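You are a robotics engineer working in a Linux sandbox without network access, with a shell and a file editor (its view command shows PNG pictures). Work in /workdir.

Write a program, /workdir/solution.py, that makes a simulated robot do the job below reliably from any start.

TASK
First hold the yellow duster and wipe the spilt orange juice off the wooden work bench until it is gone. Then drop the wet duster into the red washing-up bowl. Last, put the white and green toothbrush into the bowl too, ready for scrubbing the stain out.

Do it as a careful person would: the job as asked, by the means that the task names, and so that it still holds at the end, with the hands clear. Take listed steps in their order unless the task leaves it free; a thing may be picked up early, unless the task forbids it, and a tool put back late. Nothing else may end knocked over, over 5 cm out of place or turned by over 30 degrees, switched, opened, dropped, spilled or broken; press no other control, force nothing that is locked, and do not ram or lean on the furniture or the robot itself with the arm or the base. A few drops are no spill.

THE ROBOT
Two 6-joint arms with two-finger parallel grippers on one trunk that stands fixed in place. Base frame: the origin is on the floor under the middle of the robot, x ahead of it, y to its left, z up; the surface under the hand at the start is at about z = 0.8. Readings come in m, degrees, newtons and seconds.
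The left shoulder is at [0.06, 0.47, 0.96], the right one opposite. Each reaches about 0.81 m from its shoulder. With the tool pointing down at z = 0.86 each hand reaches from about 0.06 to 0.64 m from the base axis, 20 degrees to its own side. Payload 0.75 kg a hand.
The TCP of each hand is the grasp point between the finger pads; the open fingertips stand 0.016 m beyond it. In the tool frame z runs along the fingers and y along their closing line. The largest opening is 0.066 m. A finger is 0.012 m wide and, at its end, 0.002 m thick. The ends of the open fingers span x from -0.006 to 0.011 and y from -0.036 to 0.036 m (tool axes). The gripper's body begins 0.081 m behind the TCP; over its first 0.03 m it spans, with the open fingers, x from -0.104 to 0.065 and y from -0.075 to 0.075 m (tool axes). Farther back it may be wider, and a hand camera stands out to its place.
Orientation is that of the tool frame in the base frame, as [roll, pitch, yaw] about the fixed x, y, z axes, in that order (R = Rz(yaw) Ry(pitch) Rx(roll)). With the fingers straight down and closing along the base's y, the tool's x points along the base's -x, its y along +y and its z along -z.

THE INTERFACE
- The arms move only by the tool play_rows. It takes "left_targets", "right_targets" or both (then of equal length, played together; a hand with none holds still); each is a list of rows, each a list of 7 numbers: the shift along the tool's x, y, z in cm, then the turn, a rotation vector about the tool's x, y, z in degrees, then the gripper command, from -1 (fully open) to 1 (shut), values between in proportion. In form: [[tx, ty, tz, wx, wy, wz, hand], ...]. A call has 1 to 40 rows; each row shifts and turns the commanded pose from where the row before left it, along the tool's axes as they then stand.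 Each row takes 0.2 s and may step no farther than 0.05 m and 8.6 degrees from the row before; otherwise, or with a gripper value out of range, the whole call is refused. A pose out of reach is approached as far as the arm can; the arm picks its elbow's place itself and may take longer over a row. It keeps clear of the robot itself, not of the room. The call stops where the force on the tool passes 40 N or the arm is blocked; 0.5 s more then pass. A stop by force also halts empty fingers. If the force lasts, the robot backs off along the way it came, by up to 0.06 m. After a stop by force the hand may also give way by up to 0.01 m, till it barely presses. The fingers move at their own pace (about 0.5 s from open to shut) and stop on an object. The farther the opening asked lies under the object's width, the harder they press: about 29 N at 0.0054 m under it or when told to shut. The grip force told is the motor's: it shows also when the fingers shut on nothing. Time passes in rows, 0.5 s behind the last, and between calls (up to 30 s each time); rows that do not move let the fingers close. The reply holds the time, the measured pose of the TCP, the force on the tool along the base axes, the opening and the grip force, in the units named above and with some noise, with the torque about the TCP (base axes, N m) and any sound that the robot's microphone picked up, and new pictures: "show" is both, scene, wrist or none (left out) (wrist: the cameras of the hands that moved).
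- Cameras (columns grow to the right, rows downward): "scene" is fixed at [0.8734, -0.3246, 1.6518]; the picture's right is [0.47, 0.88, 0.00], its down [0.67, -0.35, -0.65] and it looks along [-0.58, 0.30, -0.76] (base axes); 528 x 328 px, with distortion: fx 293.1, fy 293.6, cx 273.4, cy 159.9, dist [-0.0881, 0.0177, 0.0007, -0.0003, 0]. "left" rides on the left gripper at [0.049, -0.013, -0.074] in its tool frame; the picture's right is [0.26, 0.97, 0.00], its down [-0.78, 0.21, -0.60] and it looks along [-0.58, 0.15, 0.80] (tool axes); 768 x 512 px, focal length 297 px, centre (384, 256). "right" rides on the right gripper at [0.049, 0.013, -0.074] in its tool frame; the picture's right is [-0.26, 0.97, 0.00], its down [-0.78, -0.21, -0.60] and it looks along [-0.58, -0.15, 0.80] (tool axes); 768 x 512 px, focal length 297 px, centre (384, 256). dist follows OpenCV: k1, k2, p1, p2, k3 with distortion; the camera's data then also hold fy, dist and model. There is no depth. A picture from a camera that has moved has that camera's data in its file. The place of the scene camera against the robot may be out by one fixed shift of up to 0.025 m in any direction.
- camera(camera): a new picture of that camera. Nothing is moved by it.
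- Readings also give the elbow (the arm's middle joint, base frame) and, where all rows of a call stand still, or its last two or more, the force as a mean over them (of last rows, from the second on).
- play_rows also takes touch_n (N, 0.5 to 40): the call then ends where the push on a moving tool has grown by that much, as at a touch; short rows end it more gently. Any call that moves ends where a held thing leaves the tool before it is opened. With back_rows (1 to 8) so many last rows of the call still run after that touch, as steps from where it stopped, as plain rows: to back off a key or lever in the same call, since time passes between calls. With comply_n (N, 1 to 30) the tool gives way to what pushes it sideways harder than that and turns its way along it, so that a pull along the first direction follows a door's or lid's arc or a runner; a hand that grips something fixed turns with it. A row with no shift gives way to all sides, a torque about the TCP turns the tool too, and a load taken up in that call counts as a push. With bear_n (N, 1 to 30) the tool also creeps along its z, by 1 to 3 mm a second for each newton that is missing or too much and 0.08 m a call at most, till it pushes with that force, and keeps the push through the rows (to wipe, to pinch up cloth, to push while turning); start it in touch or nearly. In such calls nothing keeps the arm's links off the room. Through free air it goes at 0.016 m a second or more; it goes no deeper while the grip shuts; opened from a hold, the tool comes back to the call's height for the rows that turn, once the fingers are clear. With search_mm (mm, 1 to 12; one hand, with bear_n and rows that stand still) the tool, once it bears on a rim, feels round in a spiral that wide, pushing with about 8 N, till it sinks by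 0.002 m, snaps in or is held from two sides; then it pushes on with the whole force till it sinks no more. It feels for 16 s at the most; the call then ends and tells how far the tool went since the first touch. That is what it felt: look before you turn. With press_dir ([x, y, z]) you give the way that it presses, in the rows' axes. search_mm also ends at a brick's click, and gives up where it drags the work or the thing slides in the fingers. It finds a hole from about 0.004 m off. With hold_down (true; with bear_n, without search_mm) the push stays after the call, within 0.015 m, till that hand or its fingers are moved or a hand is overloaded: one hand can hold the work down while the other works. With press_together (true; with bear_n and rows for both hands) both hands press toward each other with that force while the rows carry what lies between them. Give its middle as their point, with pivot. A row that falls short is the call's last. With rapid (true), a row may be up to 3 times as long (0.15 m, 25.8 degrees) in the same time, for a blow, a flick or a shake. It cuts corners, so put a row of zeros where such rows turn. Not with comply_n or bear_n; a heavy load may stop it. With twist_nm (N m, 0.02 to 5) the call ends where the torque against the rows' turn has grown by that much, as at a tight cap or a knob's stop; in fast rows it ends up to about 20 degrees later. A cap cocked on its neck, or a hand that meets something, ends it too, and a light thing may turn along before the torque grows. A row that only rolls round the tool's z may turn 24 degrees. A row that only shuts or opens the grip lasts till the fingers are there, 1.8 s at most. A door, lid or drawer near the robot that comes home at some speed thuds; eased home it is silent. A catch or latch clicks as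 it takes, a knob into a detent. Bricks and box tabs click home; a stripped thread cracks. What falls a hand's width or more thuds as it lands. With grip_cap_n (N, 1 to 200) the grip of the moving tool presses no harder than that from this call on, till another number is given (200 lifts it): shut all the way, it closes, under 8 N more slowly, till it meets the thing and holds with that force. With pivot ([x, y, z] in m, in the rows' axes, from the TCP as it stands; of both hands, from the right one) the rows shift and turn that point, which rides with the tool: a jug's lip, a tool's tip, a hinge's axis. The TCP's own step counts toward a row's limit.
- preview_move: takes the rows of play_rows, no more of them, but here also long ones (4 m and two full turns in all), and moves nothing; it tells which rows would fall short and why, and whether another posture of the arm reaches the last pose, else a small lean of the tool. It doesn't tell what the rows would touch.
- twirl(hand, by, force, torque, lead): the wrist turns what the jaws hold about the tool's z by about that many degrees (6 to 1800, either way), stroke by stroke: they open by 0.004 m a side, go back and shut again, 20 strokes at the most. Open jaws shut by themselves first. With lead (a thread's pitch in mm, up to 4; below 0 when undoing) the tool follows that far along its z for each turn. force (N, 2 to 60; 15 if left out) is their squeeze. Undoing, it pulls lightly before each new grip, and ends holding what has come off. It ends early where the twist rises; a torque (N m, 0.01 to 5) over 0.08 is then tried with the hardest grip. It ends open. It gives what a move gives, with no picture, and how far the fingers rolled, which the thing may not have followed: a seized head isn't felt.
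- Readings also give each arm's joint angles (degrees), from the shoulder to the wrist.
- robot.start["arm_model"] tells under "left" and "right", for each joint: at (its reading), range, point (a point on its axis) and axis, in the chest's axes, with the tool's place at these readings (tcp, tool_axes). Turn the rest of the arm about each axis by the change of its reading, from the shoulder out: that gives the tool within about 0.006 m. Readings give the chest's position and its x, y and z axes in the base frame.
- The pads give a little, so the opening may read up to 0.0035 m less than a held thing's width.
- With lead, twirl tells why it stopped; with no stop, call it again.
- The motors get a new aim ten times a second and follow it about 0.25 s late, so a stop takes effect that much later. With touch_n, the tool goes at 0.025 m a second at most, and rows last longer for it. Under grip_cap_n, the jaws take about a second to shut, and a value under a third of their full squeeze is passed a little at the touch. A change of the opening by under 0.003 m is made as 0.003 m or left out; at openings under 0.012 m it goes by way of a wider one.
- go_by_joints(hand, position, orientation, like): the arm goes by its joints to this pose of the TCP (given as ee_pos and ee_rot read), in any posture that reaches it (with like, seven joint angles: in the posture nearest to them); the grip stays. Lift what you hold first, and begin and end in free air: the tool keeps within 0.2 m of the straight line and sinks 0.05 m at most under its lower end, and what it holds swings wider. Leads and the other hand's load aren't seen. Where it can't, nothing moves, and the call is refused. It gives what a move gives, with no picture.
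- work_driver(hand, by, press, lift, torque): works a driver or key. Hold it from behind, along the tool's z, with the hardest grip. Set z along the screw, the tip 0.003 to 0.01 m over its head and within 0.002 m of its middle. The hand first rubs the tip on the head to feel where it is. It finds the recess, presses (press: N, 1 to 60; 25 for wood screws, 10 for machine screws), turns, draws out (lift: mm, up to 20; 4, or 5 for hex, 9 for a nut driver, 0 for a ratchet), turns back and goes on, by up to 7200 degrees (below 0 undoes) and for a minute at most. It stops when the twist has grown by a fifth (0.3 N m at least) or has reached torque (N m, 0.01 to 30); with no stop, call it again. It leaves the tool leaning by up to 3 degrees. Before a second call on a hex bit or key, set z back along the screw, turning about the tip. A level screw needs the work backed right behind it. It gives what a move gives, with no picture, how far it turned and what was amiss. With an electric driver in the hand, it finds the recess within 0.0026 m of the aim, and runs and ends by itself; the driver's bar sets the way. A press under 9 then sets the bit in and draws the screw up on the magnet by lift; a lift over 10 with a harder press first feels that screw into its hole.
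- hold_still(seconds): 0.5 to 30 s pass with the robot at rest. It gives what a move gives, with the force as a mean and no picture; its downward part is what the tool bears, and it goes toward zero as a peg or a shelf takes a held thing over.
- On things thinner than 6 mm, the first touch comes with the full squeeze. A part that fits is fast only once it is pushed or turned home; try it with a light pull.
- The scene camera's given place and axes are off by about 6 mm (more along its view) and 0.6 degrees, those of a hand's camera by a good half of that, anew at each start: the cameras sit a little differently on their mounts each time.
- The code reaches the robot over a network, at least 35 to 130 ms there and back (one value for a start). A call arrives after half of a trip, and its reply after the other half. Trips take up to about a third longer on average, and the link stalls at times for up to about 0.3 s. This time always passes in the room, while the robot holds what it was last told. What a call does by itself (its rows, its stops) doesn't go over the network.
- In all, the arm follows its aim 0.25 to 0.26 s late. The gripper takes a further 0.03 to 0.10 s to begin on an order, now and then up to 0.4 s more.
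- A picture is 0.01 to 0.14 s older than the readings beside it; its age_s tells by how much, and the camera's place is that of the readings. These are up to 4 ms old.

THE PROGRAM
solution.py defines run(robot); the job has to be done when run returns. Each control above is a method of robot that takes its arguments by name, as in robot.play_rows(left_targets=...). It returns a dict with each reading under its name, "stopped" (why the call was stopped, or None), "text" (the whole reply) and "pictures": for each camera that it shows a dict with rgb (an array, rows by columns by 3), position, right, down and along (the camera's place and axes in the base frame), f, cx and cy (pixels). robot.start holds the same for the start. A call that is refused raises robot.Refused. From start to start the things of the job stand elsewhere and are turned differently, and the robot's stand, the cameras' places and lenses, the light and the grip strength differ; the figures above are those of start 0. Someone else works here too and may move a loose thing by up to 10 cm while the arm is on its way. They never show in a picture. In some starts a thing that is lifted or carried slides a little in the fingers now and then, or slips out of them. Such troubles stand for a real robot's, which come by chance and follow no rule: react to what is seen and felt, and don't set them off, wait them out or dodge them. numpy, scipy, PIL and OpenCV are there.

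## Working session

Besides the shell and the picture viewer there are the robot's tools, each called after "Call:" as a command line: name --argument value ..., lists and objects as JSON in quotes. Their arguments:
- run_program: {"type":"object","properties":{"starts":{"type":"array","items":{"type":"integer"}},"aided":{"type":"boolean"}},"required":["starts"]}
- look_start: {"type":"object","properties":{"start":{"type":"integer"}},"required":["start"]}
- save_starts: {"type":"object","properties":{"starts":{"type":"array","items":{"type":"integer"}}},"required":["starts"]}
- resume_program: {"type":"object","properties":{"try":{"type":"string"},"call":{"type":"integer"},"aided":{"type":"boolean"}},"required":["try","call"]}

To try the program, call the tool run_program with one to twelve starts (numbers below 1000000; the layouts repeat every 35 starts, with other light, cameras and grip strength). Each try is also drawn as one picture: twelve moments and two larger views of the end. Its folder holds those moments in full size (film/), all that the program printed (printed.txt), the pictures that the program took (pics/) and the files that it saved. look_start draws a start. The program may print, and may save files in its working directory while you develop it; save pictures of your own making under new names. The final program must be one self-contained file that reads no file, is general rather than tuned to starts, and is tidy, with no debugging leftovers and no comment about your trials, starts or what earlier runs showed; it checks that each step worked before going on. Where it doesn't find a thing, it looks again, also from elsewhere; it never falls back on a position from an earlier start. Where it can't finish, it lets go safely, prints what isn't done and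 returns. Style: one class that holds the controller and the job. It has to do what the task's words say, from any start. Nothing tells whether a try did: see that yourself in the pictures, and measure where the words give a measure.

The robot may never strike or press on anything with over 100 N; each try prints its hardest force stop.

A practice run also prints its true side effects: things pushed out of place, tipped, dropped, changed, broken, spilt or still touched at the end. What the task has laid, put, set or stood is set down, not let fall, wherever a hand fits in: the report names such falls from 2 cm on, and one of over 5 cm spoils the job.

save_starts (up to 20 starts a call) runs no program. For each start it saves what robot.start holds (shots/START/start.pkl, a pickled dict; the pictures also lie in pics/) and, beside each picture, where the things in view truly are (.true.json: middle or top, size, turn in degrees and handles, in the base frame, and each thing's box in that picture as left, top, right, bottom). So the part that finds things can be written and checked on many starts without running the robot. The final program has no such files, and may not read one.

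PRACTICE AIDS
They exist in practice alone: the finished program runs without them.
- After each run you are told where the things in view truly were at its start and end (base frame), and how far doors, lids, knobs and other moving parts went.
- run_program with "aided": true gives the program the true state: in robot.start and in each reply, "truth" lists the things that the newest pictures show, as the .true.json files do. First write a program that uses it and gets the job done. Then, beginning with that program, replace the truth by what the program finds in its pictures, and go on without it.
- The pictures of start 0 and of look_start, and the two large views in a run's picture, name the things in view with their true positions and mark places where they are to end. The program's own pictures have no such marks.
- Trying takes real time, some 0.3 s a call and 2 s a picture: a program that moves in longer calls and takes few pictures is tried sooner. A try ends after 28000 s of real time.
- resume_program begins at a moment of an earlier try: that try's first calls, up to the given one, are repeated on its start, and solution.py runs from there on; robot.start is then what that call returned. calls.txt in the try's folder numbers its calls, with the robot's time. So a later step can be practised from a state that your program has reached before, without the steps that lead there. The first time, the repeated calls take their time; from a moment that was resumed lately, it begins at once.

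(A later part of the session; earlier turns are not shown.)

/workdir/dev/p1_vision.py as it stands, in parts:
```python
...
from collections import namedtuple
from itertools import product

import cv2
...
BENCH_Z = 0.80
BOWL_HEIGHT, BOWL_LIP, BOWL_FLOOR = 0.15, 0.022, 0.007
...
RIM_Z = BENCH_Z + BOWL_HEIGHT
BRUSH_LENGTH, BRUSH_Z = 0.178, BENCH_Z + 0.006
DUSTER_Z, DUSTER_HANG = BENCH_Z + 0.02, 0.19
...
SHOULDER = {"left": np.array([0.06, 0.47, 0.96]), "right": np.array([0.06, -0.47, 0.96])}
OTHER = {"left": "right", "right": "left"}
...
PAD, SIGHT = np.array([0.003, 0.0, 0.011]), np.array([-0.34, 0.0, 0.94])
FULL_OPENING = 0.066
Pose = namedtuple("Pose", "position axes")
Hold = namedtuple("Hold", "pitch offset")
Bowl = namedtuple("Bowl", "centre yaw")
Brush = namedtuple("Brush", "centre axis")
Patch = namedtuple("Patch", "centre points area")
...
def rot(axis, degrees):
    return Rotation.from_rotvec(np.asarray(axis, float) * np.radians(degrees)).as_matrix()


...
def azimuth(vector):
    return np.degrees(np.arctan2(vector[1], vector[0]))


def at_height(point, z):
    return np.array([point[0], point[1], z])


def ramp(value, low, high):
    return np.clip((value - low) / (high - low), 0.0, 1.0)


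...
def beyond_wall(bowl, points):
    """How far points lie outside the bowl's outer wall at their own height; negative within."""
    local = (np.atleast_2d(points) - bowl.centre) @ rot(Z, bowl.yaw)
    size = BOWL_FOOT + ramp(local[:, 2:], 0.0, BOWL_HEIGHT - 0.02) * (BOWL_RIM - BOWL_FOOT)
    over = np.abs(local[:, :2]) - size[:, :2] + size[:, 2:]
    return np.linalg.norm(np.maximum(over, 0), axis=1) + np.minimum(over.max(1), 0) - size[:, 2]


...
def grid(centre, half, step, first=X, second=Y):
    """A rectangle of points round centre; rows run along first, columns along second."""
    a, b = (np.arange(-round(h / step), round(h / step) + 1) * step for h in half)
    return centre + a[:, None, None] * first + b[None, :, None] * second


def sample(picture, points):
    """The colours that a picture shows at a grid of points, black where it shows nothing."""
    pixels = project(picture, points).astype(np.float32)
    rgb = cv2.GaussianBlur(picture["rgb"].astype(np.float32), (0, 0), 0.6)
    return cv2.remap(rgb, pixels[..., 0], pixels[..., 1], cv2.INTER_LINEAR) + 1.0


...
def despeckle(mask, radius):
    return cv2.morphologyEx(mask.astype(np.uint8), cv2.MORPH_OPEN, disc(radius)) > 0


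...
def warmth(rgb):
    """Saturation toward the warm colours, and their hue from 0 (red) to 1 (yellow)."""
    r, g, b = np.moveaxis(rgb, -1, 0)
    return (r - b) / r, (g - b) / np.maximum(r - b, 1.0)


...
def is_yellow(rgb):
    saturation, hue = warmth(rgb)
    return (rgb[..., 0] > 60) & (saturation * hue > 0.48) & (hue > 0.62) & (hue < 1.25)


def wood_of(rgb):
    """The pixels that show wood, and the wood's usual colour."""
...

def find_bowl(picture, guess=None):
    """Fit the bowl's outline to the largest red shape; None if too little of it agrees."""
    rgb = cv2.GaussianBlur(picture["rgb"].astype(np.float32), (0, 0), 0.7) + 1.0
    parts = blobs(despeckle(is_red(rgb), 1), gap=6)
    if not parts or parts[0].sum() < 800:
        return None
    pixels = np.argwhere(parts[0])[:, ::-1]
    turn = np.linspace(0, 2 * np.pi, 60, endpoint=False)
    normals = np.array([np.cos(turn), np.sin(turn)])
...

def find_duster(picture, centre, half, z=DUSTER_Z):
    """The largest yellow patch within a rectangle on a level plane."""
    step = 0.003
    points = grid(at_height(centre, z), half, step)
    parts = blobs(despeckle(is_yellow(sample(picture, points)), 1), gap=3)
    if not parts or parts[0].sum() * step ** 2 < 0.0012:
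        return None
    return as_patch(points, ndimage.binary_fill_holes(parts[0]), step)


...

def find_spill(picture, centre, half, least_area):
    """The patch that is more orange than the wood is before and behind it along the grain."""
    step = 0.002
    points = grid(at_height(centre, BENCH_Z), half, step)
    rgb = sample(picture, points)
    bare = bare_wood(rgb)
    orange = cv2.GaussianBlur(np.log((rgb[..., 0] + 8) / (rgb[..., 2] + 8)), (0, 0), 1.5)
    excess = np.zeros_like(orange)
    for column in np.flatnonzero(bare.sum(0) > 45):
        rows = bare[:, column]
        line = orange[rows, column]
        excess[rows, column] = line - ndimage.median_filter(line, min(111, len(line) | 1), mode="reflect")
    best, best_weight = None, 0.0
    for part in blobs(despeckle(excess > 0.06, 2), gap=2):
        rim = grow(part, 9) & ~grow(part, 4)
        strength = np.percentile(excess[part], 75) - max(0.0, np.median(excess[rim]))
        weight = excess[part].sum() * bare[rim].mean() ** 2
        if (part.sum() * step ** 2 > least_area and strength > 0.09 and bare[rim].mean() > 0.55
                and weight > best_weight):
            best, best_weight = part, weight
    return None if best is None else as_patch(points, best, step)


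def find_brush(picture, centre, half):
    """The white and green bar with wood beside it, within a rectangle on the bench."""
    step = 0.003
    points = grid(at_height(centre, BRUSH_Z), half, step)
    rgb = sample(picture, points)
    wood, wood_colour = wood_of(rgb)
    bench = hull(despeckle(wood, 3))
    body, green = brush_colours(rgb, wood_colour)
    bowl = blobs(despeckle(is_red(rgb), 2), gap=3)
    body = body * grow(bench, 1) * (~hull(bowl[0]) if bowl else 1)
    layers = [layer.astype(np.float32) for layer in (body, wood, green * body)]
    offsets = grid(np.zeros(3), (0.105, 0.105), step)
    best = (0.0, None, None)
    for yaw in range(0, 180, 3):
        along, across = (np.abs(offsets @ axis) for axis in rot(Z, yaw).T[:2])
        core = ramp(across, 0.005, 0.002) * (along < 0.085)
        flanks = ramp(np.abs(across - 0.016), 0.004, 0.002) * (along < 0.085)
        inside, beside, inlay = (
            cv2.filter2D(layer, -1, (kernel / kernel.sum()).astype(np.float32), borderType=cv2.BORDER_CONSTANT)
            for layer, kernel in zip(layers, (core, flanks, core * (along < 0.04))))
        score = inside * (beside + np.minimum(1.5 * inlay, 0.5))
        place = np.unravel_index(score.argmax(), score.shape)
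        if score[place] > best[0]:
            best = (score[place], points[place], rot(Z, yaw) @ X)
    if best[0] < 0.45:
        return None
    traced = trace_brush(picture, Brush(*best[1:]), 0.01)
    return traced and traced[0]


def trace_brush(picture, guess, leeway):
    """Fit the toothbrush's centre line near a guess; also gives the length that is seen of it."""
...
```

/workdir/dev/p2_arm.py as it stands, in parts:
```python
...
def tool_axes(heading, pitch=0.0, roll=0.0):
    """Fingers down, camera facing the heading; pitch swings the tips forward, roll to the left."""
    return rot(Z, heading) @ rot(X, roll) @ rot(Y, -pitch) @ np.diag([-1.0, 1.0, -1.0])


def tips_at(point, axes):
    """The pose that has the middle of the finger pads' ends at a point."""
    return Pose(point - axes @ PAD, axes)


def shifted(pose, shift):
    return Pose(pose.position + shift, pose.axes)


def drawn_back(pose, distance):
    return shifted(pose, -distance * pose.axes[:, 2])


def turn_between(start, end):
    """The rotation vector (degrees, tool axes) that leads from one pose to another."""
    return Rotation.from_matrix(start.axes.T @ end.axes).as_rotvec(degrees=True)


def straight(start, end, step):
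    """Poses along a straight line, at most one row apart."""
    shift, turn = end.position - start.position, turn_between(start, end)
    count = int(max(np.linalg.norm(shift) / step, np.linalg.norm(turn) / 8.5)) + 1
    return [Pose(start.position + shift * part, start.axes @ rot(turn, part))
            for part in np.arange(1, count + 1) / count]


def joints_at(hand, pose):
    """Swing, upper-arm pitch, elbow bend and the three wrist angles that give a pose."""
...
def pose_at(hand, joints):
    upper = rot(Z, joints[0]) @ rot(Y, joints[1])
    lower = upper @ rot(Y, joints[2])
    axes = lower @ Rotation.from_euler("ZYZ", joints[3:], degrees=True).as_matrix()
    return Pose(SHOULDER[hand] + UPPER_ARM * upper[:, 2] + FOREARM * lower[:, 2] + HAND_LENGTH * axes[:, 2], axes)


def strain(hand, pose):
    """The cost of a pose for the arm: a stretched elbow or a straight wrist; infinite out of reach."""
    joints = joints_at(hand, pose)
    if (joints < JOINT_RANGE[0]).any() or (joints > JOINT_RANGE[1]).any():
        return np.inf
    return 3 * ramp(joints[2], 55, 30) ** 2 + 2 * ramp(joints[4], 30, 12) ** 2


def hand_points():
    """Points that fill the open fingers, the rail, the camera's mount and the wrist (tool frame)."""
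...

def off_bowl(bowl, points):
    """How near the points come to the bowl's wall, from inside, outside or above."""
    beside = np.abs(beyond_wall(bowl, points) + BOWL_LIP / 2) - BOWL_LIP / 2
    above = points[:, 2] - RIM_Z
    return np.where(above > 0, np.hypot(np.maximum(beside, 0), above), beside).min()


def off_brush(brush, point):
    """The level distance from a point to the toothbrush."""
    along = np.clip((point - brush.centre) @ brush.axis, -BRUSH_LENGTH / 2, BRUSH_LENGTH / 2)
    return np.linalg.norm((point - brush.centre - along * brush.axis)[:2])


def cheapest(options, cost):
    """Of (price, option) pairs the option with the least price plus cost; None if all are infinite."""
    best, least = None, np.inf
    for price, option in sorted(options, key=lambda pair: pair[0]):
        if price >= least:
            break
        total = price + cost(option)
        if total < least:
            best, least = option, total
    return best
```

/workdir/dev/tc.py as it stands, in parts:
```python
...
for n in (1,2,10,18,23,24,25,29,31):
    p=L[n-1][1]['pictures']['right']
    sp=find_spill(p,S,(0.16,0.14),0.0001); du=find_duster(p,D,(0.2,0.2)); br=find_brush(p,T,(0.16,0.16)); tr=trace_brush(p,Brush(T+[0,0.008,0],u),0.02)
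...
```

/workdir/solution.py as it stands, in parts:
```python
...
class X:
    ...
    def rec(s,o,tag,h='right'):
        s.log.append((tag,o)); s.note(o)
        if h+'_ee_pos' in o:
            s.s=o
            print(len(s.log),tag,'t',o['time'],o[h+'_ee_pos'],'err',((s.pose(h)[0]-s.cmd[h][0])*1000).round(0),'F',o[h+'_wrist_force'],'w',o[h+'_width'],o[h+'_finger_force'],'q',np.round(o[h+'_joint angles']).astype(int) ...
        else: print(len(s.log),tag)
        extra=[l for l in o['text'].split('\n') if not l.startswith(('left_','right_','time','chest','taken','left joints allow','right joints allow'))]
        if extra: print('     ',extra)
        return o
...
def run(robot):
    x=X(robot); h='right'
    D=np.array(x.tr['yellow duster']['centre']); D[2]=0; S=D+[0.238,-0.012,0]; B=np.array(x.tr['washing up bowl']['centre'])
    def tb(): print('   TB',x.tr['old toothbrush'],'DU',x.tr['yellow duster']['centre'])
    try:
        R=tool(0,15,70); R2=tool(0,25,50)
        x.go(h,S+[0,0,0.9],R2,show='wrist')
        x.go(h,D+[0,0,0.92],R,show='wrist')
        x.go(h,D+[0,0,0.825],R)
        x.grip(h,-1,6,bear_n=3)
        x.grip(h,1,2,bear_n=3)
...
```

```bash
cd /workdir/dev; python - <<'E'
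s=open('p1_vision.py').read()
s=s.replace("from itertools import product\n","from contextlib import suppress\nfrom itertools import chain, product\n")
s=s.replace("def find_spill(picture, centre, half, least_area):","def find_spill(picture, centre, half, least_area=0.0008):")
s=s.replace('''Hold = namedtuple("Hold", "pitch offset")''','''Grasp = namedtuple("Grasp", "offset pitch roll skew")''')
s+='''

def share(picture, points, test):
    """The part of a grid of points at which the picture's colour passes a test."""
    return test(sample(picture, points)).mean()


def look_into_bowl(picture, bowl):
    """The colours seen through the level of the rim, their places and how far out they lie."""
    bowl = find_bowl(picture, bowl) or bowl
    points = grid(at_height(bowl.centre, RIM_Z), (0.22, 0.22), 0.002)
    return sample(picture, points), points, beyond_wall(bowl, points.reshape(-1, 3)).reshape(points.shape[:2])


def duster_in_bowl(picture, bowl):
    """Whether the duster shows in the bowl, and the points of the rim that it covers."""
    rgb, points, beyond = look_into_bowl(picture, bowl)
    saturation, hue = warmth(rgb)
    soaked = despeckle((saturation > 0.22) & (hue > 0.7) & (hue < 1.3) & (rgb[..., 0] > 50), 2)
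    on_rim = despeckle(is_yellow(rgb), 1) & (beyond > -0.014) & (beyond < -0.002)
    return (soaked & (beyond < -BOWL_LIP)).sum() > 200, points[on_rim]


def brush_in_bowl(picture, bowl):
    """Whether the toothbrush's green shows in the bowl."""
    rgb, _, beyond = look_into_bowl(picture, bowl)
    r, g, b = np.moveaxis(rgb, -1, 0)
    return ((np.minimum(g, 1.1 * b) > 1.06 * r) & (g > 60) & (g > b) & (beyond < -BOWL_LIP)).sum() > 5
'''
open('p1_vision.py','w').write(s)
s=open('p2_arm.py').read()
s=s.replace('''def off_bowl(''','''def brush_points(grasp):
    """Points along a held toothbrush (tool frame)."""
    along = grasp.offset + np.linspace(-0.5, 0.5, 10) * BRUSH_LENGTH
    return PAD + along[:, None] * (rot(Y, grasp.pitch) @ -X)


def grasping(brush, grasp):
    """The pose that holds a toothbrush behind its middle, the longer part ahead of the fingers."""
    axes = tool_axes(azimuth(brush.axis) + grasp.skew, grasp.pitch, grasp.roll)
    return tips_at(brush.centre - grasp.offset * brush.axis, axes)


def off_bowl(''')
open('p2_arm.py','w').write(s)
E
cat > p3_job.py <<'E'


# ----------------------------------------------------------------- the job

class Setback(Exception):
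    """A step went wrong; a new attempt may put it right."""


class Job:
    """Drives both arms and carries out the three steps of the job."""

    HAND = hand_points()
    ATTEMPTS = 6

    def __init__(self, robot):
        self.robot, self.reading = robot, robot.start
        self.aim = {hand: self.pose(hand) for hand in SHOULDER}
        self.adrift = set()                     # hands whose commanded pose is only estimated
        self.opening = dict.fromkeys(SHOULDER, FULL_OPENING)
        self.hand = None                        # the hand that works on the bench
        self.has_duster = False
        self.grasp = {}                         # how a hand holds the toothbrush
        self.scene_shift = np.zeros(3)
        self.bowl = self.spill = self.duster = self.brush = None

    # readings

    def pose(self, hand):
        axes = Rotation.from_euler("xyz", self.reading[hand + "_ee_rot"], degrees=True).as_matrix()
        return Pose(np.array(self.reading[hand + "_ee_pos"]), axes)

    def look(self, camera):
        picture = dict(self.robot.camera(camera=camera)["pictures"][camera])
        if camera == "scene":
            picture["position"] = picture["position"] + self.scene_shift
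        return picture

    def grips_brush(self, hand):
        return 0.002 < self.reading[hand + "_width"] < 0.022

    def sees_cloth_in_fingers(self):
        pose = self.pose(self.hand)
        tips = grid(drawn_back(pose, -0.022).position, (0.012, 0.015), 0.002, *pose.axes.T[:2])
        return share(self.look(self.hand), tips, is_yellow) > 0.2

    def check_duster(self):
        if not self.sees_cloth_in_fingers():
            self.has_duster = False
            raise Setback("the duster is not in the fingers")

    # moves

    def play(self, hand, poses, bear=None):
        """Lead the commanded pose through poses, a row each; False if the move was cut short."""
        command = 1 - 2 * self.opening[hand] / FULL_OPENING
        for first in range(0, len(poses), 40):
            way = [self.aim[hand], *poses[first:first + 40]]
            rows = [[*(100 * (b.position - a.position) @ a.axes), *turn_between(a, b), command]
                    for a, b in zip(way, way[1:])]
            call = {hand + "_targets": np.array(rows).tolist()}
            if bear:
                call.update(bear_n=bear, press_dir=(-Z @ way[0].axes).tolist())
            self.reading = self.robot.play_rows(**call)
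            here = self.pose(hand).position
            cut_short = self.reading["stopped"] or "out of reach" in self.reading["text"]
            self.aim[hand] = way[-1]
            if cut_short:
                fine = [pose for a, b in zip(way, way[1:]) for pose in straight(a, b, 0.005)]
                self.aim[hand] = min(fine, key=lambda pose: np.linalg.norm(pose.position - here))
                self.adrift.add(hand)
            if bear:
                self.aim[hand] = Pose(at_height(self.aim[hand].position, here[2] - 0.008), self.aim[hand].axes)
            if hand in self.grasp and not self.grips_brush(hand):
                del self.grasp[hand]
                raise Setback("the toothbrush has slipped out")
            if cut_short:
                return False
        return True

    def glide(self, hand, goal, step=0.03):
        """Go in a straight line; a stop may be mere friction, so try once more, slowly."""
        if not any(self.play(hand, straight(self.aim[hand], goal, size)) for size in (step, step / 2)):
            raise Setback(f"the {hand} arm was stopped")

    def travel(self, hand, goal):
        """Go by the joints to a pose in free air."""
        for _ in range(3):
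            if self.play(hand, self.route(hand, goal)):
                break
            if self.has_duster and hand == self.hand:
                self.check_duster()
        else:
            raise Setback(f"the {hand} arm was stopped")
        if hand in self.adrift:
            self.anchor(hand)

    def anchor(self, hand):
        """Set the commanded pose anew after a stop has left it uncertain."""
        aim = self.aim[hand]
        angles = Rotation.from_matrix(aim.axes).as_euler("xyz", degrees=True)
        with suppress(self.robot.Refused):
            self.reading = self.robot.go_by_joints(hand=hand, position=aim.position.tolist(),
                                                   orientation=angles.tolist(),
                                                   like=list(self.reading[hand + "_joint angles"]))
            self.adrift.discard(hand)

    def settle(self, hand, goal, tolerance, axes=(1, 1, 1)):
        """Make up for the soft joints until the readings agree with the goal along these axes."""
        for _ in range(3):
            here, aim = self.pose(hand), self.aim[hand]
            error = (goal.position - here.position) * axes
            if np.linalg.norm(error) < tolerance:
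                break
            self.glide(hand, Pose(aim.position + error, goal.axes @ here.axes.T @ aim.axes))

    def nudge(self, hand, shift, step=0.03):
        self.glide(hand, shifted(self.aim[hand], shift), step)

    def back_off(self, hand, distance):
        self.glide(hand, drawn_back(self.aim[hand], distance))

    def grip(self, hand, opening, rows=1, bear=None):
        self.opening[hand] = opening
        self.play(hand, [self.aim[hand]] * rows, bear)

    def touch_down(self, hand):
        """Lower the fingertips the last millimetres, until they stop following."""
        self.play(hand, [self.aim[hand]] * 5, bear=3)
        for _ in range(12):
            height = self.pose(hand).position[2]
            self.nudge(hand, -0.003 * Z)
            if height - self.pose(hand).position[2] < 0.0012:
                break

    def park(self, hand):
        self.travel(hand, Pose(SHOULDER[hand] + [0.24, 0.0, 0.15], tool_axes(0, 10)))

    # planning

    def points(self, pose, grasp):
        local = np.vstack([self.HAND, brush_points(grasp)]) if grasp else self.HAND
        return pose.position + local @ pose.axes.T

    def cost(self, hand, poses, grasp=None):
        """The cost of the worst of these poses: strain, and nearness to the bowl and the bench."""
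        worst = max(strain(hand, pose) for pose in poses)
        if worst == np.inf:
            return worst
        points = [self.points(pose, grasp) for pose in poses]
        body = min(cloud[:len(self.HAND)][self.HAND[:, 2] < -0.08, 2].min() for cloud in points) - BENCH_Z
        room = off_bowl(self.bowl, np.vstack(points))
        if room < 0.005 or body < 0.014:
            return np.inf
        return worst + 6 * ramp(room, 0.045, 0.005) ** 2 + 2 * ramp(body, 0.035, 0.014) ** 2

    def route(self, hand, goal):
        """Rows along a straight line in joint space, arched as far as the bowl and the bench need."""
        def room(pose):
            points = self.points(pose, self.grasp.get(hand))
            if self.has_duster and hand == self.hand:
                points = np.vstack([points, pose.position - np.linspace(0, DUSTER_HANG, 10)[:, None] * Z])
            return min(off_bowl(self.bowl, points) if self.bowl else np.inf, points[:, 2].min() - BENCH_Z)

        start, end = joints_at(hand, self.aim[hand]), joints_at(hand, goal)
        needed = min(0.05, room(self.aim[hand]), room(goal)) - 0.004
        best, most = None, -np.inf
        for arch in range(0, 36, 4):
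            parts = np.linspace(0, 1, int(np.abs(end - start).max() / 7 + arch / 2) + 3)[1:-1]
            way = [pose_at(hand, start + part * (end - start) - arch * np.sin(np.pi * part) ** 0.7 * np.eye(6)[1])
                   for part in parts]
            least = min(map(room, way))
            if least > most:
                best, most = way, least
            if least >= needed:
                break
        way = [self.aim[hand], *best, goal]
        return [pose for a, b in zip(way, way[1:]) for pose in straight(a, b, 0.045)]

    def leanings(self, point):
        """Priced ways to hold the working hand over a point, upright ones cheapest."""
        outward = azimuth(point - SHOULDER[self.hand])
        return [((turn / 70) ** 2 + (pitch / 35) ** 2 + (roll / 20) ** 2, tool_axes(outward + turn, pitch, roll))
                for turn, pitch, roll in product(range(-60, 61, 15), range(0, 49, 6), range(-20, 21, 10))]

    # finding things

    def overviews(self, hand):
        """Fresh pictures of the bench: the scene camera's, then a hand's from several places."""
        yield self.look("scene")
        outward = azimuth(self.bowl.centre - SHOULDER[hand])
        for turn, radius, pitch in ((-20, 0.42, 15), (-30, 0.5, 30), (0, 0.52, 35), (-10, 0.33, 0), (25, 0.42, 15)):
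            place = SHOULDER[hand] + radius * rot(Z, outward + turn) @ X
            self.travel(hand, Pose(at_height(place, 1.12), tool_axes(outward + turn, pitch)))
            yield self.look(hand)
        self.park(hand)
        yield self.look("scene")

    def anywhere(self, finder, picture):
        return finder(picture, np.array([0.52, self.bowl.centre[1], BENCH_Z]), (0.38, 0.56))

    def confirm(self, finder, guess, distances):
        """Look at a thing from closer and closer, until it lies where it is expected."""
        found = None
        for distance in distances + distances[-1:]:
            point = guess.centre
            views = [(price, Pose(point - distance * axes @ SIGHT, axes)) for price, axes in self.leanings(point)]
            view = cheapest(views, lambda pose: self.cost(self.hand, [pose]))
            if view is None:
                break
            self.travel(self.hand, view)
            guess = found = finder(self.look(self.hand), point, (0.19, 0.17))
            if not found or (distance == distances[-1] and np.linalg.norm(found.centre - point) < 0.04):
                break
        return found

    def locate(self, finder, distances, pictures=()):
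        """Find a thing on the bench in any overview, and confirm it with the hand's camera."""
        for picture in chain(pictures, self.overviews(self.hand)):
            guess = self.anywhere(finder, picture)
            found = guess and self.confirm(finder, guess, distances)
            if found:
                return found
        return None

    def refit_bowl(self):
        self.bowl = find_bowl(self.look("scene"), self.bowl) or self.bowl

    def choose_hand(self):
        """Find the bowl, and take for the bench work the hand that is nearer to the duster."""
        pictures = [self.robot.start["pictures"][camera] for camera in ("scene", *SHOULDER)]
        self.bowl = find_bowl(pictures[0])
        if not self.bowl:
            for hand in SHOULDER:
                self.park(hand)
            self.bowl = next(filter(None, map(find_bowl, [self.look("scene"), *pictures[1:]])), None)
        if not self.bowl:
            raise Setback("the bowl is nowhere to be seen")
        for picture in chain(pictures, *map(self.overviews, SHOULDER)):
            duster = self.anywhere(find_duster, picture)
            if duster:
                self.hand = min(SHOULDER, key=lambda hand: np.linalg.norm(duster.centre - SHOULDER[hand]))
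                return
        raise Setback("the duster is nowhere to be seen")

    def survey(self):
        """Find the spill and the toothbrush, and by them the error of the scene camera's place."""
        self.choose_hand()
        self.park(OTHER[self.hand])
        self.refit_bowl()
        scene, wrist = self.look("scene"), self.robot.start["pictures"][self.hand]
        self.brush = self.locate(find_brush, (0.19, 0.14), [wrist, scene])
        self.spill = self.locate(find_spill, (0.2, 0.13), [wrist, scene])
        if not self.spill:
            raise Setback("the juice is nowhere to be seen")
        shifts = []
        for finder, near in ((find_spill, self.spill), (find_brush, self.brush)):
            far = near and finder(scene, near.centre, (0.19, 0.17))
            if far and np.linalg.norm(near.centre - far.centre) < 0.045:
                shifts.append(near.centre - far.centre)
        if shifts:
            shift = np.mean(shifts, axis=0)
            self.scene_shift = self.scene_shift + shift
            self.bowl = Bowl(self.bowl.centre + shift, self.bowl.yaw)

    # the duster

    def pinch(self, options):
        """Pinch up the duster in the cheapest of these priced poses."""
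        hand = self.hand
        pose = cheapest(options, lambda pose: self.cost(hand, [pose, drawn_back(pose, 0.06)]))
        if pose is None:
            raise Setback("the duster lies out of reach")
        self.travel(hand, drawn_back(pose, 0.1))
        self.glide(hand, shifted(pose, 0.005 * Z))
        self.grip(hand, FULL_OPENING, rows=6, bear=3)
        self.grip(hand, 0.0, rows=2, bear=3)
        self.has_duster = True
        self.back_off(hand, 0.06)
        for rise in (0.15, 0.1, 0.05):
            raised = shifted(self.aim[hand], rise * Z)
            if self.cost(hand, [raised]) < np.inf:
                self.glide(hand, raised)
                break
        self.check_duster()

    def take_duster(self):
        duster = self.locate(find_duster, (0.15,))
        if not duster:
            raise Setback("the duster is nowhere to be seen")
        self.duster = self.duster or duster
        spots = [spot for spot in grid(duster.centre, (0.06, 0.06), 0.02).reshape(-1, 3)
                 if np.linalg.norm(duster.points - spot, axis=1).min() < 0.003]
        leanings = self.leanings(duster.centre)
        self.pinch([(price + (np.linalg.norm(spot - duster.centre) / 0.025) ** 2,
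                     tips_at(at_height(spot, BENCH_Z + 0.005), axes)) for spot in spots for price, axes in leanings])

    def strokes(self, patch, side, shorten):
        """The corners of a zigzag over a patch, along the bench; they keep off the toothbrush."""
        low, high = patch.points.min(0), patch.points.max(0)
        middle = at_height((low + high) / 2, BENCH_Z + 0.005)
        length, width = np.maximum((high - low)[:2] / 2, 0.025)
        corners = []
        for number, lane in enumerate((0, 0, 1, 1, 0, -1, -1)):
            reach = (length + 0.014 - shorten if number % 2 else -length - 0.022) * X + 0.55 * width * side * lane * Y
            ends = [middle + part * reach for part in np.linspace(1, 0.4, 13)]
            corners.append(next((end for end in ends if not self.brush or off_brush(self.brush, end) > 0.035), ends[-1]))
        return corners

    def wipe(self, patch, side):
        """Lay the duster down short of the patch and rub it to and fro, pressing lightly."""
        hand = self.hand
        leanings = self.leanings(patch.centre)
        options = []
        for shorten in (0.0, 0.012, 0.024):
            corners = self.strokes(patch, side, shorten)
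            corners.insert(0, corners[0] + [-0.05, 0.0, 0.16])
            options += [(price + shorten / 0.008, [tips_at(corner, axes) for corner in corners])
                        for price, axes in leanings]
        plan = cheapest(options, lambda poses: self.cost(hand, poses))
        if plan is None:
            raise Setback("the juice lies out of reach")
        above, landing, *corners = plan
        self.travel(hand, above)
        self.check_duster()
        self.glide(hand, landing)
        self.grip(hand, 0.0, rows=3, bear=3)
        done = 0
        for corner in corners:
            level = Pose(at_height(corner.position, self.aim[hand].position[2]), corner.axes)
            self.play(hand, straight(self.aim[hand], level, 0.015), bear=3)
            done += np.linalg.norm((self.pose(hand).position - corner.position)[:2]) < 0.035
        self.glide(hand, shifted(landing, 0.03 * Z))
        self.glide(hand, above)
        self.check_duster()
        if done < len(corners) - 1:
            raise Setback("the strokes fell short")

    def juice_left(self):
        """Look past the hanging duster at the place of the spill; None if it is clean."""
        hand, centre = self.hand, self.spill.centre
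        heading = -90 * np.sign(SHOULDER[hand][1])
        for back in (0.16, 0.21):
            point = at_height(centre - back * X, 0.99)
            views = [(pitch / 10, Pose(point, tool_axes(heading, pitch))) for pitch in (0, 5, 10, 15, 20)]
            view = cheapest(views, lambda pose: self.cost(hand, [pose]))
            if view is None:
                continue
            self.travel(hand, view)
            for camera in (hand, "scene"):
                picture = self.look(camera)
                rest = find_spill(picture, centre, (0.16, 0.09), 0.00015 if camera == hand else 0.0005)
                if rest and np.linalg.norm(rest.centre - centre) < 0.08:
                    return rest
                if share(picture, grid(centre, (0.055, 0.055), 0.002), lambda rgb: wood_of(rgb)[0]) > 0.85:
                    return None
        raise Setback("the place of the spill can't be seen")

    def wipe_up_juice(self):
        if not self.spill:
            self.survey()
        if not self.has_duster:
            self.take_duster()
        self.brush = self.anywhere(find_brush, self.look("scene")) or self.brush
        for side in (1, -1):
            self.wipe(self.spill, side)
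        for side in (1, -1, 1):
            rest = self.juice_left()
            if not rest:
                return
            self.wipe(rest, side)
        if self.juice_left():
            raise Setback("juice is left on the bench")

    def release_over_bowl(self):
        hand = self.hand
        self.refit_bowl()
        outward = azimuth(self.bowl.centre - SHOULDER[hand])
        options = [((short / 0.035) ** 2 + (pitch / 70) ** 2 + 8 * (z - 1),
                    tips_at(at_height(self.bowl.centre - short * rot(Z, outward) @ X, z), tool_axes(outward, pitch)))
                   for short, pitch, z in product(np.arange(0, 0.1, 0.01), range(0, 86, 5), np.arange(1.0, 1.15, 0.02))]
        pose = cheapest(options, lambda pose: self.cost(hand, [pose]))
        if pose is None:
            raise Setback("the bowl lies out of reach")
        self.travel(hand, pose)
        self.grip(hand, 0.0, rows=3)
        self.check_duster()
        self.has_duster = False
        self.grip(hand, FULL_OPENING, rows=4)
        if self.sees_cloth_in_fingers():
            self.grip(hand, 0.0)
            self.has_duster = True
            raise Setback("the duster clings to the fingers")

    def duster_is_in_bowl(self):
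        """Look for the duster in the bowl; if it hangs over the rim, take it up from there."""
        hand = self.hand
        point = at_height(self.spill.centre - 0.12 * X - 0.1 * np.sign(self.bowl.centre - self.spill.centre) * Y, 1.08)
        self.travel(hand, Pose(point, tool_axes(azimuth(point - SHOULDER[hand]), 25)))
        for picture in self.overviews(hand):
            inside, on_rim = duster_in_bowl(picture, self.bowl)
            if len(on_rim) > 40:
                spot = on_rim[np.linalg.norm(on_rim - on_rim.mean(0), axis=1).argmin()]
                across = azimuth([np.diff(beyond_wall(self.bowl, [spot, spot + 0.01 * axis]))[0] for axis in (X, Y)])
                self.pinch([(pitch / 20, tips_at(spot + 0.005 * Z, tool_axes(across + turn, pitch)))
                            for turn, pitch in product((0, 180), range(0, 51, 10))])
                return False
            if inside or self.anywhere(find_duster, picture):
                return inside
        return False

    def drop_duster(self):
        if self.has_duster:
            self.release_over_bowl()
        if not self.duster_is_in_bowl():
            if not self.has_duster:
                self.take_duster()
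            raise Setback("the duster has missed the bowl")

    # the toothbrush

    def plan_grasp(self, brush, offsets, rolls, skews):
        options = [(((pitch - 15) / 20) ** 2 + (roll / 10) ** 2 + (skew / 14) ** 2 + 30 * offset,
                    (Brush(brush.centre, end * brush.axis), Grasp(offset, pitch, roll, skew)))
                   for end, offset, pitch, roll, skew in product((1, -1), offsets, range(0, 41, 5), rolls, skews)]
        return cheapest(options, lambda option: self.cost(
            self.hand, [drawn_back(grasping(*option), distance) for distance in (0.0, 0.09)]))

    def retrace(self, brush, grasp, leeway):
        """Shift and turn the toothbrush's known line onto what the hand's camera shows."""
        traced = trace_brush(self.look(self.hand), brush, leeway)
        if traced:
            seen, length = traced
            along = (brush.centre - seen.centre) @ seen.axis
            within = abs(along) + length / 2 < BRUSH_LENGTH / 2 + 0.045
            if within and abs(along - grasp.offset) < length / 2 and length > 0.08:
                return Brush(seen.centre + along * seen.axis, seen.axis)
        raise Setback("the toothbrush is no longer where it was seen")

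    def pick(self, brush, grasp):
        """Bring the fingers down round the toothbrush by sight, and shut them."""
        hand = self.hand
        self.travel(hand, drawn_back(grasping(brush, grasp), 0.09))
        brush = self.retrace(brush, grasp, 0.03)
        self.opening[hand] = 0.056 if abs(grasp.skew) > 20 else 0.044
        self.glide(hand, drawn_back(grasping(brush, grasp), 0.04))
        brush = self.retrace(brush, grasp, 0.015)
        pose = grasping(brush, grasp)
        low = shifted(pose, (0.008 + self.opening[hand] / 2 * np.sin(np.radians(abs(grasp.roll)))) * Z)
        self.settle(hand, drawn_back(pose, 0.035), 0.005)
        self.nudge(hand, low.position - self.pose(hand).position, 0.012)
        self.settle(hand, low, 0.003, axes=(1, 1, 0))
        self.touch_down(hand)
        if abs(grasp.roll) > 5:
            self.grip(hand, 0.026)
            self.touch_down(hand)
        self.grip(hand, 0.0, rows=2)
        if not self.grips_brush(hand):
            raise Setback("the fingers have missed the toothbrush")
        self.grasp[hand] = grasp._replace(skew=0)

    def plan_laying(self, hand, spot, headings, rolls, hover):
        """The best pose to lay the held toothbrush level near a spot."""
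        grasp = self.grasp.get(hand, Grasp(0.0, 15, 0, 0))
        options = [((roll / 25) ** 2 + (np.linalg.norm(point - spot) / 0.05) ** 2,
                    grasping(Brush(point, rot(Z, heading) @ X), grasp._replace(roll=roll)))
                   for point, heading, roll in product(grid(spot, (0.04, 0.04), 0.02).reshape(-1, 3), headings, rolls)]
        return cheapest(options, lambda pose: self.cost(
            hand, [drawn_back(pose, distance) for distance in np.linspace(0, hover, 4)], grasp))

    def plan_into_bowl(self, hand):
        floor = at_height(self.bowl.centre, BRUSH_Z + BOWL_FLOOR)
        return self.plan_laying(hand, floor, range(0, 360, 20), (-15, 0, 15), 0.17)

    def lay(self, hand, pose):
        """Lower the held thing until it rests, and only then let go of it."""
        self.glide(hand, shifted(pose, 0.004 * Z), 0.02)
        self.touch_down(hand)
        self.grasp.pop(hand, None)
        self.grip(hand, 0.04, rows=2)

    def draw_nearer(self):
        """Slide an awkwardly held toothbrush to the wiped place, pointing away from the shoulder."""
        hand = self.hand
        spot = at_height(self.spill.centre - 0.03 * X, BRUSH_Z)
        outward = azimuth(spot - SHOULDER[hand])
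        pose = self.plan_laying(hand, spot, outward + np.array([-15, 0, 15]), [self.grasp[hand].roll], 0.08)
        if pose is None:
            raise Setback("there is no place to slide the toothbrush to")
        self.nudge(hand, 0.025 * Z)
        self.glide(hand, shifted(pose, 0.022 * Z), 0.012)
        self.lay(hand, pose)
        self.back_off(hand, 0.08)
        self.grip(hand, FULL_OPENING)

    def take_brush(self):
        """Pick the toothbrush off the bench; False if it isn't there."""
        offsets = (0.0,) if self.plan_into_bowl(self.hand) else (0.03, 0.04)
        for _ in range(3):
            brush = self.locate(find_brush, (0.16,))
            if not brush:
                return False
            firm = self.plan_grasp(brush, offsets, range(-10, 11, 5), (-8, 0, 8))
            plan = firm or self.plan_grasp(brush, (0.04, 0.06), range(-20, 21, 10), range(-40, 41, 10))
            if plan is None:
                break
            self.pick(*plan)
            if firm:
                self.back_off(self.hand, 0.1)
                return True
            self.draw_nearer()
        raise Setback("the toothbrush lies out of reach")

    def plan_handover(self, giver, taker, catch):
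        """Poses for both hands on the level toothbrush, low over the bench beside the bowl."""
        side, held = np.sign(SHOULDER[taker][1]), self.grasp[giver]
        nearest = min(self.duster.centre[0], self.bowl.centre[0] - 0.1)
        options = []
        for ahead, across, z, heading, give, take in product((0.14, 0.1, 0.06, 0.03), (0.0, 0.025, 0.05, 0.075),
                                                             (1.0, 1.02, 1.04), (0, 15, 30), (60, 70), (50, 60)):
            brush = Brush(np.array([nearest + ahead, self.spill.centre[1] + side * across, z]), rot(Z, side * heading) @ X)
            options.append((10 * (0.14 - ahead) + 15 * across + 15 * (z - 1),
                            (grasping(brush, held._replace(roll=side * give)),
                             grasping(Brush(brush.centre, -brush.axis), catch._replace(roll=side * take)))))
        return cheapest(options, lambda poses: (
            self.cost(giver, [poses[0], drawn_back(poses[0], 0.1)], held)
            + self.cost(taker, [drawn_back(poses[1], -0.015), drawn_back(poses[1], 0.1)])))

    def hand_over(self, giver):
        """Pass the toothbrush to the other hand; the giver lets go only once the taker grips it."""
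        taker = OTHER[giver]
        catch = Grasp(0.06 - self.grasp[giver].offset, 15, 0, 0)
        plan = self.plan_handover(giver, taker, catch)
        if plan is None:
            raise Setback("the hands can't meet")
        offer, meeting = plan
        self.travel(giver, offer)
        self.travel(taker, drawn_back(meeting, 0.1))
        for depth in (0.012, 0.028):
            here = self.pose(giver)
            turn = here.axes @ offer.axes.T
            goal = drawn_back(Pose(here.position + turn @ (meeting.position - offer.position), turn @ meeting.axes), -depth)
            self.glide(taker, drawn_back(goal, 0.055))
            self.settle(taker, drawn_back(goal, 0.055), 0.005)
            self.nudge(taker, goal.position - self.pose(taker).position, 0.012)
            self.settle(taker, goal, 0.005)
            self.grip(taker, 0.0, rows=2)
            if self.grips_brush(taker):
                self.grasp = {taker: catch}
                self.grip(giver, FULL_OPENING, rows=2)
                self.back_off(giver, 0.1)
                self.park(giver)
                return
            self.grip(taker, FULL_OPENING)
        raise Setback("the other hand has missed the toothbrush")

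    def brush_is_in_bowl(self, hand):
        return any(brush_in_bowl(picture, self.bowl) for picture in chain([self.look(hand)], self.overviews(hand)))

    def put_brush_in_bowl(self):
        self.refit_bowl()
        if not self.grasp and not self.take_brush():
            if self.brush_is_in_bowl(self.hand):
                return
            raise Setback("the toothbrush is nowhere to be seen")
        if self.hand in self.grasp and not self.plan_into_bowl(self.hand):
            self.hand_over(self.hand)
        hand, = self.grasp
        pose = self.plan_into_bowl(hand)
        if pose is None:
            raise Setback("the bowl's floor lies out of reach")
        self.travel(hand, drawn_back(pose, 0.17))
        self.lay(hand, pose)
        self.back_off(hand, 0.18)
        self.grip(hand, FULL_OPENING)
        if not self.brush_is_in_bowl(hand):
            raise Setback("the toothbrush doesn't show in the bowl")

    # the whole

    def holds(self, hand):
        return hand in self.grasp or (self.has_duster and hand == self.hand)

    def regroup(self):
        """After a setback: open empty hands and get both clear of the bench and of each other."""
        for hand in sorted(SHOULDER, key=self.holds):
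            if not self.holds(hand):
                self.grip(hand, FULL_OPENING)
            height = self.pose(hand).position[2]
            apart = np.linalg.norm(self.pose(hand).position - self.pose(OTHER[hand]).position)
            if height < 0.94 or apart < 0.15:
                self.back_off(hand, max(0.98 - height, 0.08))
            if self.hand == OTHER[hand] and not self.holds(hand):
                self.park(hand)

    def let_go(self):
        """Set down whatever is still held, on the bench or else in the bowl."""
        for hand in filter(self.holds, SHOULDER):
            spot = at_height(self.spill.centre - 0.05 * X, BRUSH_Z)
            pose = self.plan_laying(hand, spot, range(0, 360, 20), (-15, 0, 15), 0.17) or self.plan_into_bowl(hand)
            with suppress(Setback, self.robot.Refused):
                if pose:
                    self.travel(hand, drawn_back(pose, 0.17))
                    self.lay(hand, pose)
            self.grasp.pop(hand, None)
            self.grip(hand, FULL_OPENING)
        self.has_duster = False

    def attempt(self, step):
        for _ in range(self.ATTEMPTS):
            try:
                step()
                return True
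            except (Setback, self.robot.Refused) as setback:
                print(f"Setback: {setback}")
            with suppress(Setback, self.robot.Refused):
                self.regroup()
        return False

    def run(self):
        steps = [(self.wipe_up_juice, "wipe up the juice"),
                 (self.drop_duster, "drop the duster into the bowl"),
                 (self.put_brush_in_bowl, "put the toothbrush into the bowl")]
        while steps and self.attempt(steps[0][0]):
            print(f"Done: {steps.pop(0)[1]}")
        with suppress(Setback, self.robot.Refused):
            self.let_go()
            self.regroup()
        for _, name in steps:
            print(f"NOT done: {name}")


def run(robot):
    Job(robot).run()
E
cat > hook.py <<'E'


# ================= development hook (not part of the final program) =================
import pickle as _pk, time as _time, traceback as _tb, sys as _sys
class _Spy:
    def __init__(s, robot):
        s.r=robot; s.start=robot.start; s.Refused=robot.Refused; s.n=0; s.f=open('log.txt','w'); s.pics=[]; s.tr={}; s.job=None; s.last=robot.start; s.cpu=_time.process_time()
        s.note(robot.start)
    def note(s,o):
        out=''
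        for t in o.get('truth') or []:
            if t['name'] in ('yellow duster','old toothbrush','washing up bowl'):
                v=(t['centre'],t.get('yaw'))
                if s.tr.get(t['name'])!=v: out+=f" {t['name'].split()[-1]}={v[0]},{v[1]}"
                s.tr[t['name']]=v
        return out.replace(', ',',')
    def w(s,x): s.f.write(x+'\n'); s.f.flush()
    def where(s):
        f=_sys._getframe(2); n=[]
        while f:
            if f.f_code.co_name not in('play','look','run','attempt','<genexpr>','<module>','call','<listcomp>') and f.f_globals is globals(): n.append(f.f_code.co_name)
            f=f.f_back
        return '<'.join(n[:3])
    def __getattr__(s,name):
        def call(**k):
            s.n+=1; wh=s.where(); cpu=_time.process_time()-s.cpu
            try: o=getattr(s.r,name)(**k)
            except s.Refused as e:
                s.w(f'{s.n} {wh} {name} REFUSED {e}'); raise
            x=f'{s.n} {wh}'+(f' cpu{cpu:.1f}' if cpu>1.5 else '')
            if name=='camera':
                p=o['pictures'][k['camera']]; x+=' '+k['camera']
                s.pics.append((s.n,wh,k['camera'],{**p,'rgb':cv2.imencode('.jpg',p['rgb'],[1,97])[1]},{h:s.job.pose(h) for h in SHOULDER},dict(s.tr)))
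                x+=s.note(o); s.pics[-1][5].update(s.tr)
            else:
                h=k.get('hand') or ('left' if 'left_targets' in k else 'right'); s.last=o
                x+=f" {h[0].upper()}{len(k.get(h+'_targets',[]))}{'b' if 'bear_n' in k else ''} t{o['time']} {np.round(np.array(o[h+'_ee_pos'])*1000).astype(int).tolist()} F{np.round(o[h+'_wrist_force']).astype(int).tolist()} w{o[h+'_width']*1000:.1f} q{np.round(np.array(o[h+'_joint angles'])[[0,1,3,4,5,6]]).astype(int).tolist()}".replace(', ',',')
                extra=[l for l in o['text'].split('\n') if l and not l.startswith(('left_','right_','time','chest','taken','left joints allow','right joints allow'))]
                if o['stopped'] or extra: x+=f" STOP={o['stopped']} {extra}"
            s.w(x); s.cpu=_time.process_time(); return o
        return call
def _trace(spy,name):
    f=globals()[name]
    def g(*a,**k):
        r=f(*a,**k)
        def fm(v):
            if isinstance(v,Patch): return f'Patch({v.centre[:2].round(3)},{v.area*1e4:.0f}cm2)'
            if isinstance(v,Brush): return f'Brush({v.centre.round(3)},{azimuth(v.axis):.0f})'
            if isinstance(v,Bowl): return f'Bowl({v.centre[:2].round(3)},{v.yaw:.0f})'
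            if isinstance(v,Pose): return f'Pose({v.position.round(3)},z{v.axes[:,2].round(2)},h{azimuth(v.axes[:,1])-90:.0f})'
            if isinstance(v,Grasp): return str(tuple(v))
            if isinstance(v,(tuple,list)): return '('+','.join(map(fm,v[:3]))+')'
            if isinstance(v,np.ndarray): return str(v.shape)
            return f'{v:.3g}' if isinstance(v,float) else str(v)
        if _sys._getframe(1).f_code.co_name not in('find_brush',): spy.w(f'      {name} -> {fm(r)}')
        return r
    globals()[name]=g
    return f
def run(robot):
    spy=_Spy(robot); job=Job(spy); spy.job=job
    old={n:_trace(spy,n) for n in ('find_bowl','find_duster','find_spill','find_brush','trace_brush','cheapest','share','duster_in_bowl','brush_in_bowl')}
    import builtins
    globals()['print']=lambda *a: (builtins.print(f"[{spy.n} t{spy.last['time']}]",*a), spy.w('#### '+' '.join(map(str,a))))
    try:
        _dev(job,spy) if '_dev' in globals() else job.run()
    except Exception: builtins.print(_tb.format_exc())
    finally:
        globals().update(old); _pk.dump([(a,b,c,d,{h:tuple(v) for h,v in e.items()},f) for a,b,c,d,e,f in spy.pics],open('pics.pkl','wb'))
E
cat > build.sh <<'E'
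#!/bin/bash
# build.sh final | dev [extra.py]
cd /workdir/dev
cat p1_vision.py p2_arm.py p3_job.py > base.py
if [ "$1" = final ]; then cp base.py ../solution.py; else cat base.py hook.py $2 > ../solution.py; fi
python -m py_compile ../solution.py && python -m pyflakes base.py 2>/dev/null; wc -l base.py
E
chmod +x build.sh; ./build.sh dev
```

```text
1085 base.py
```

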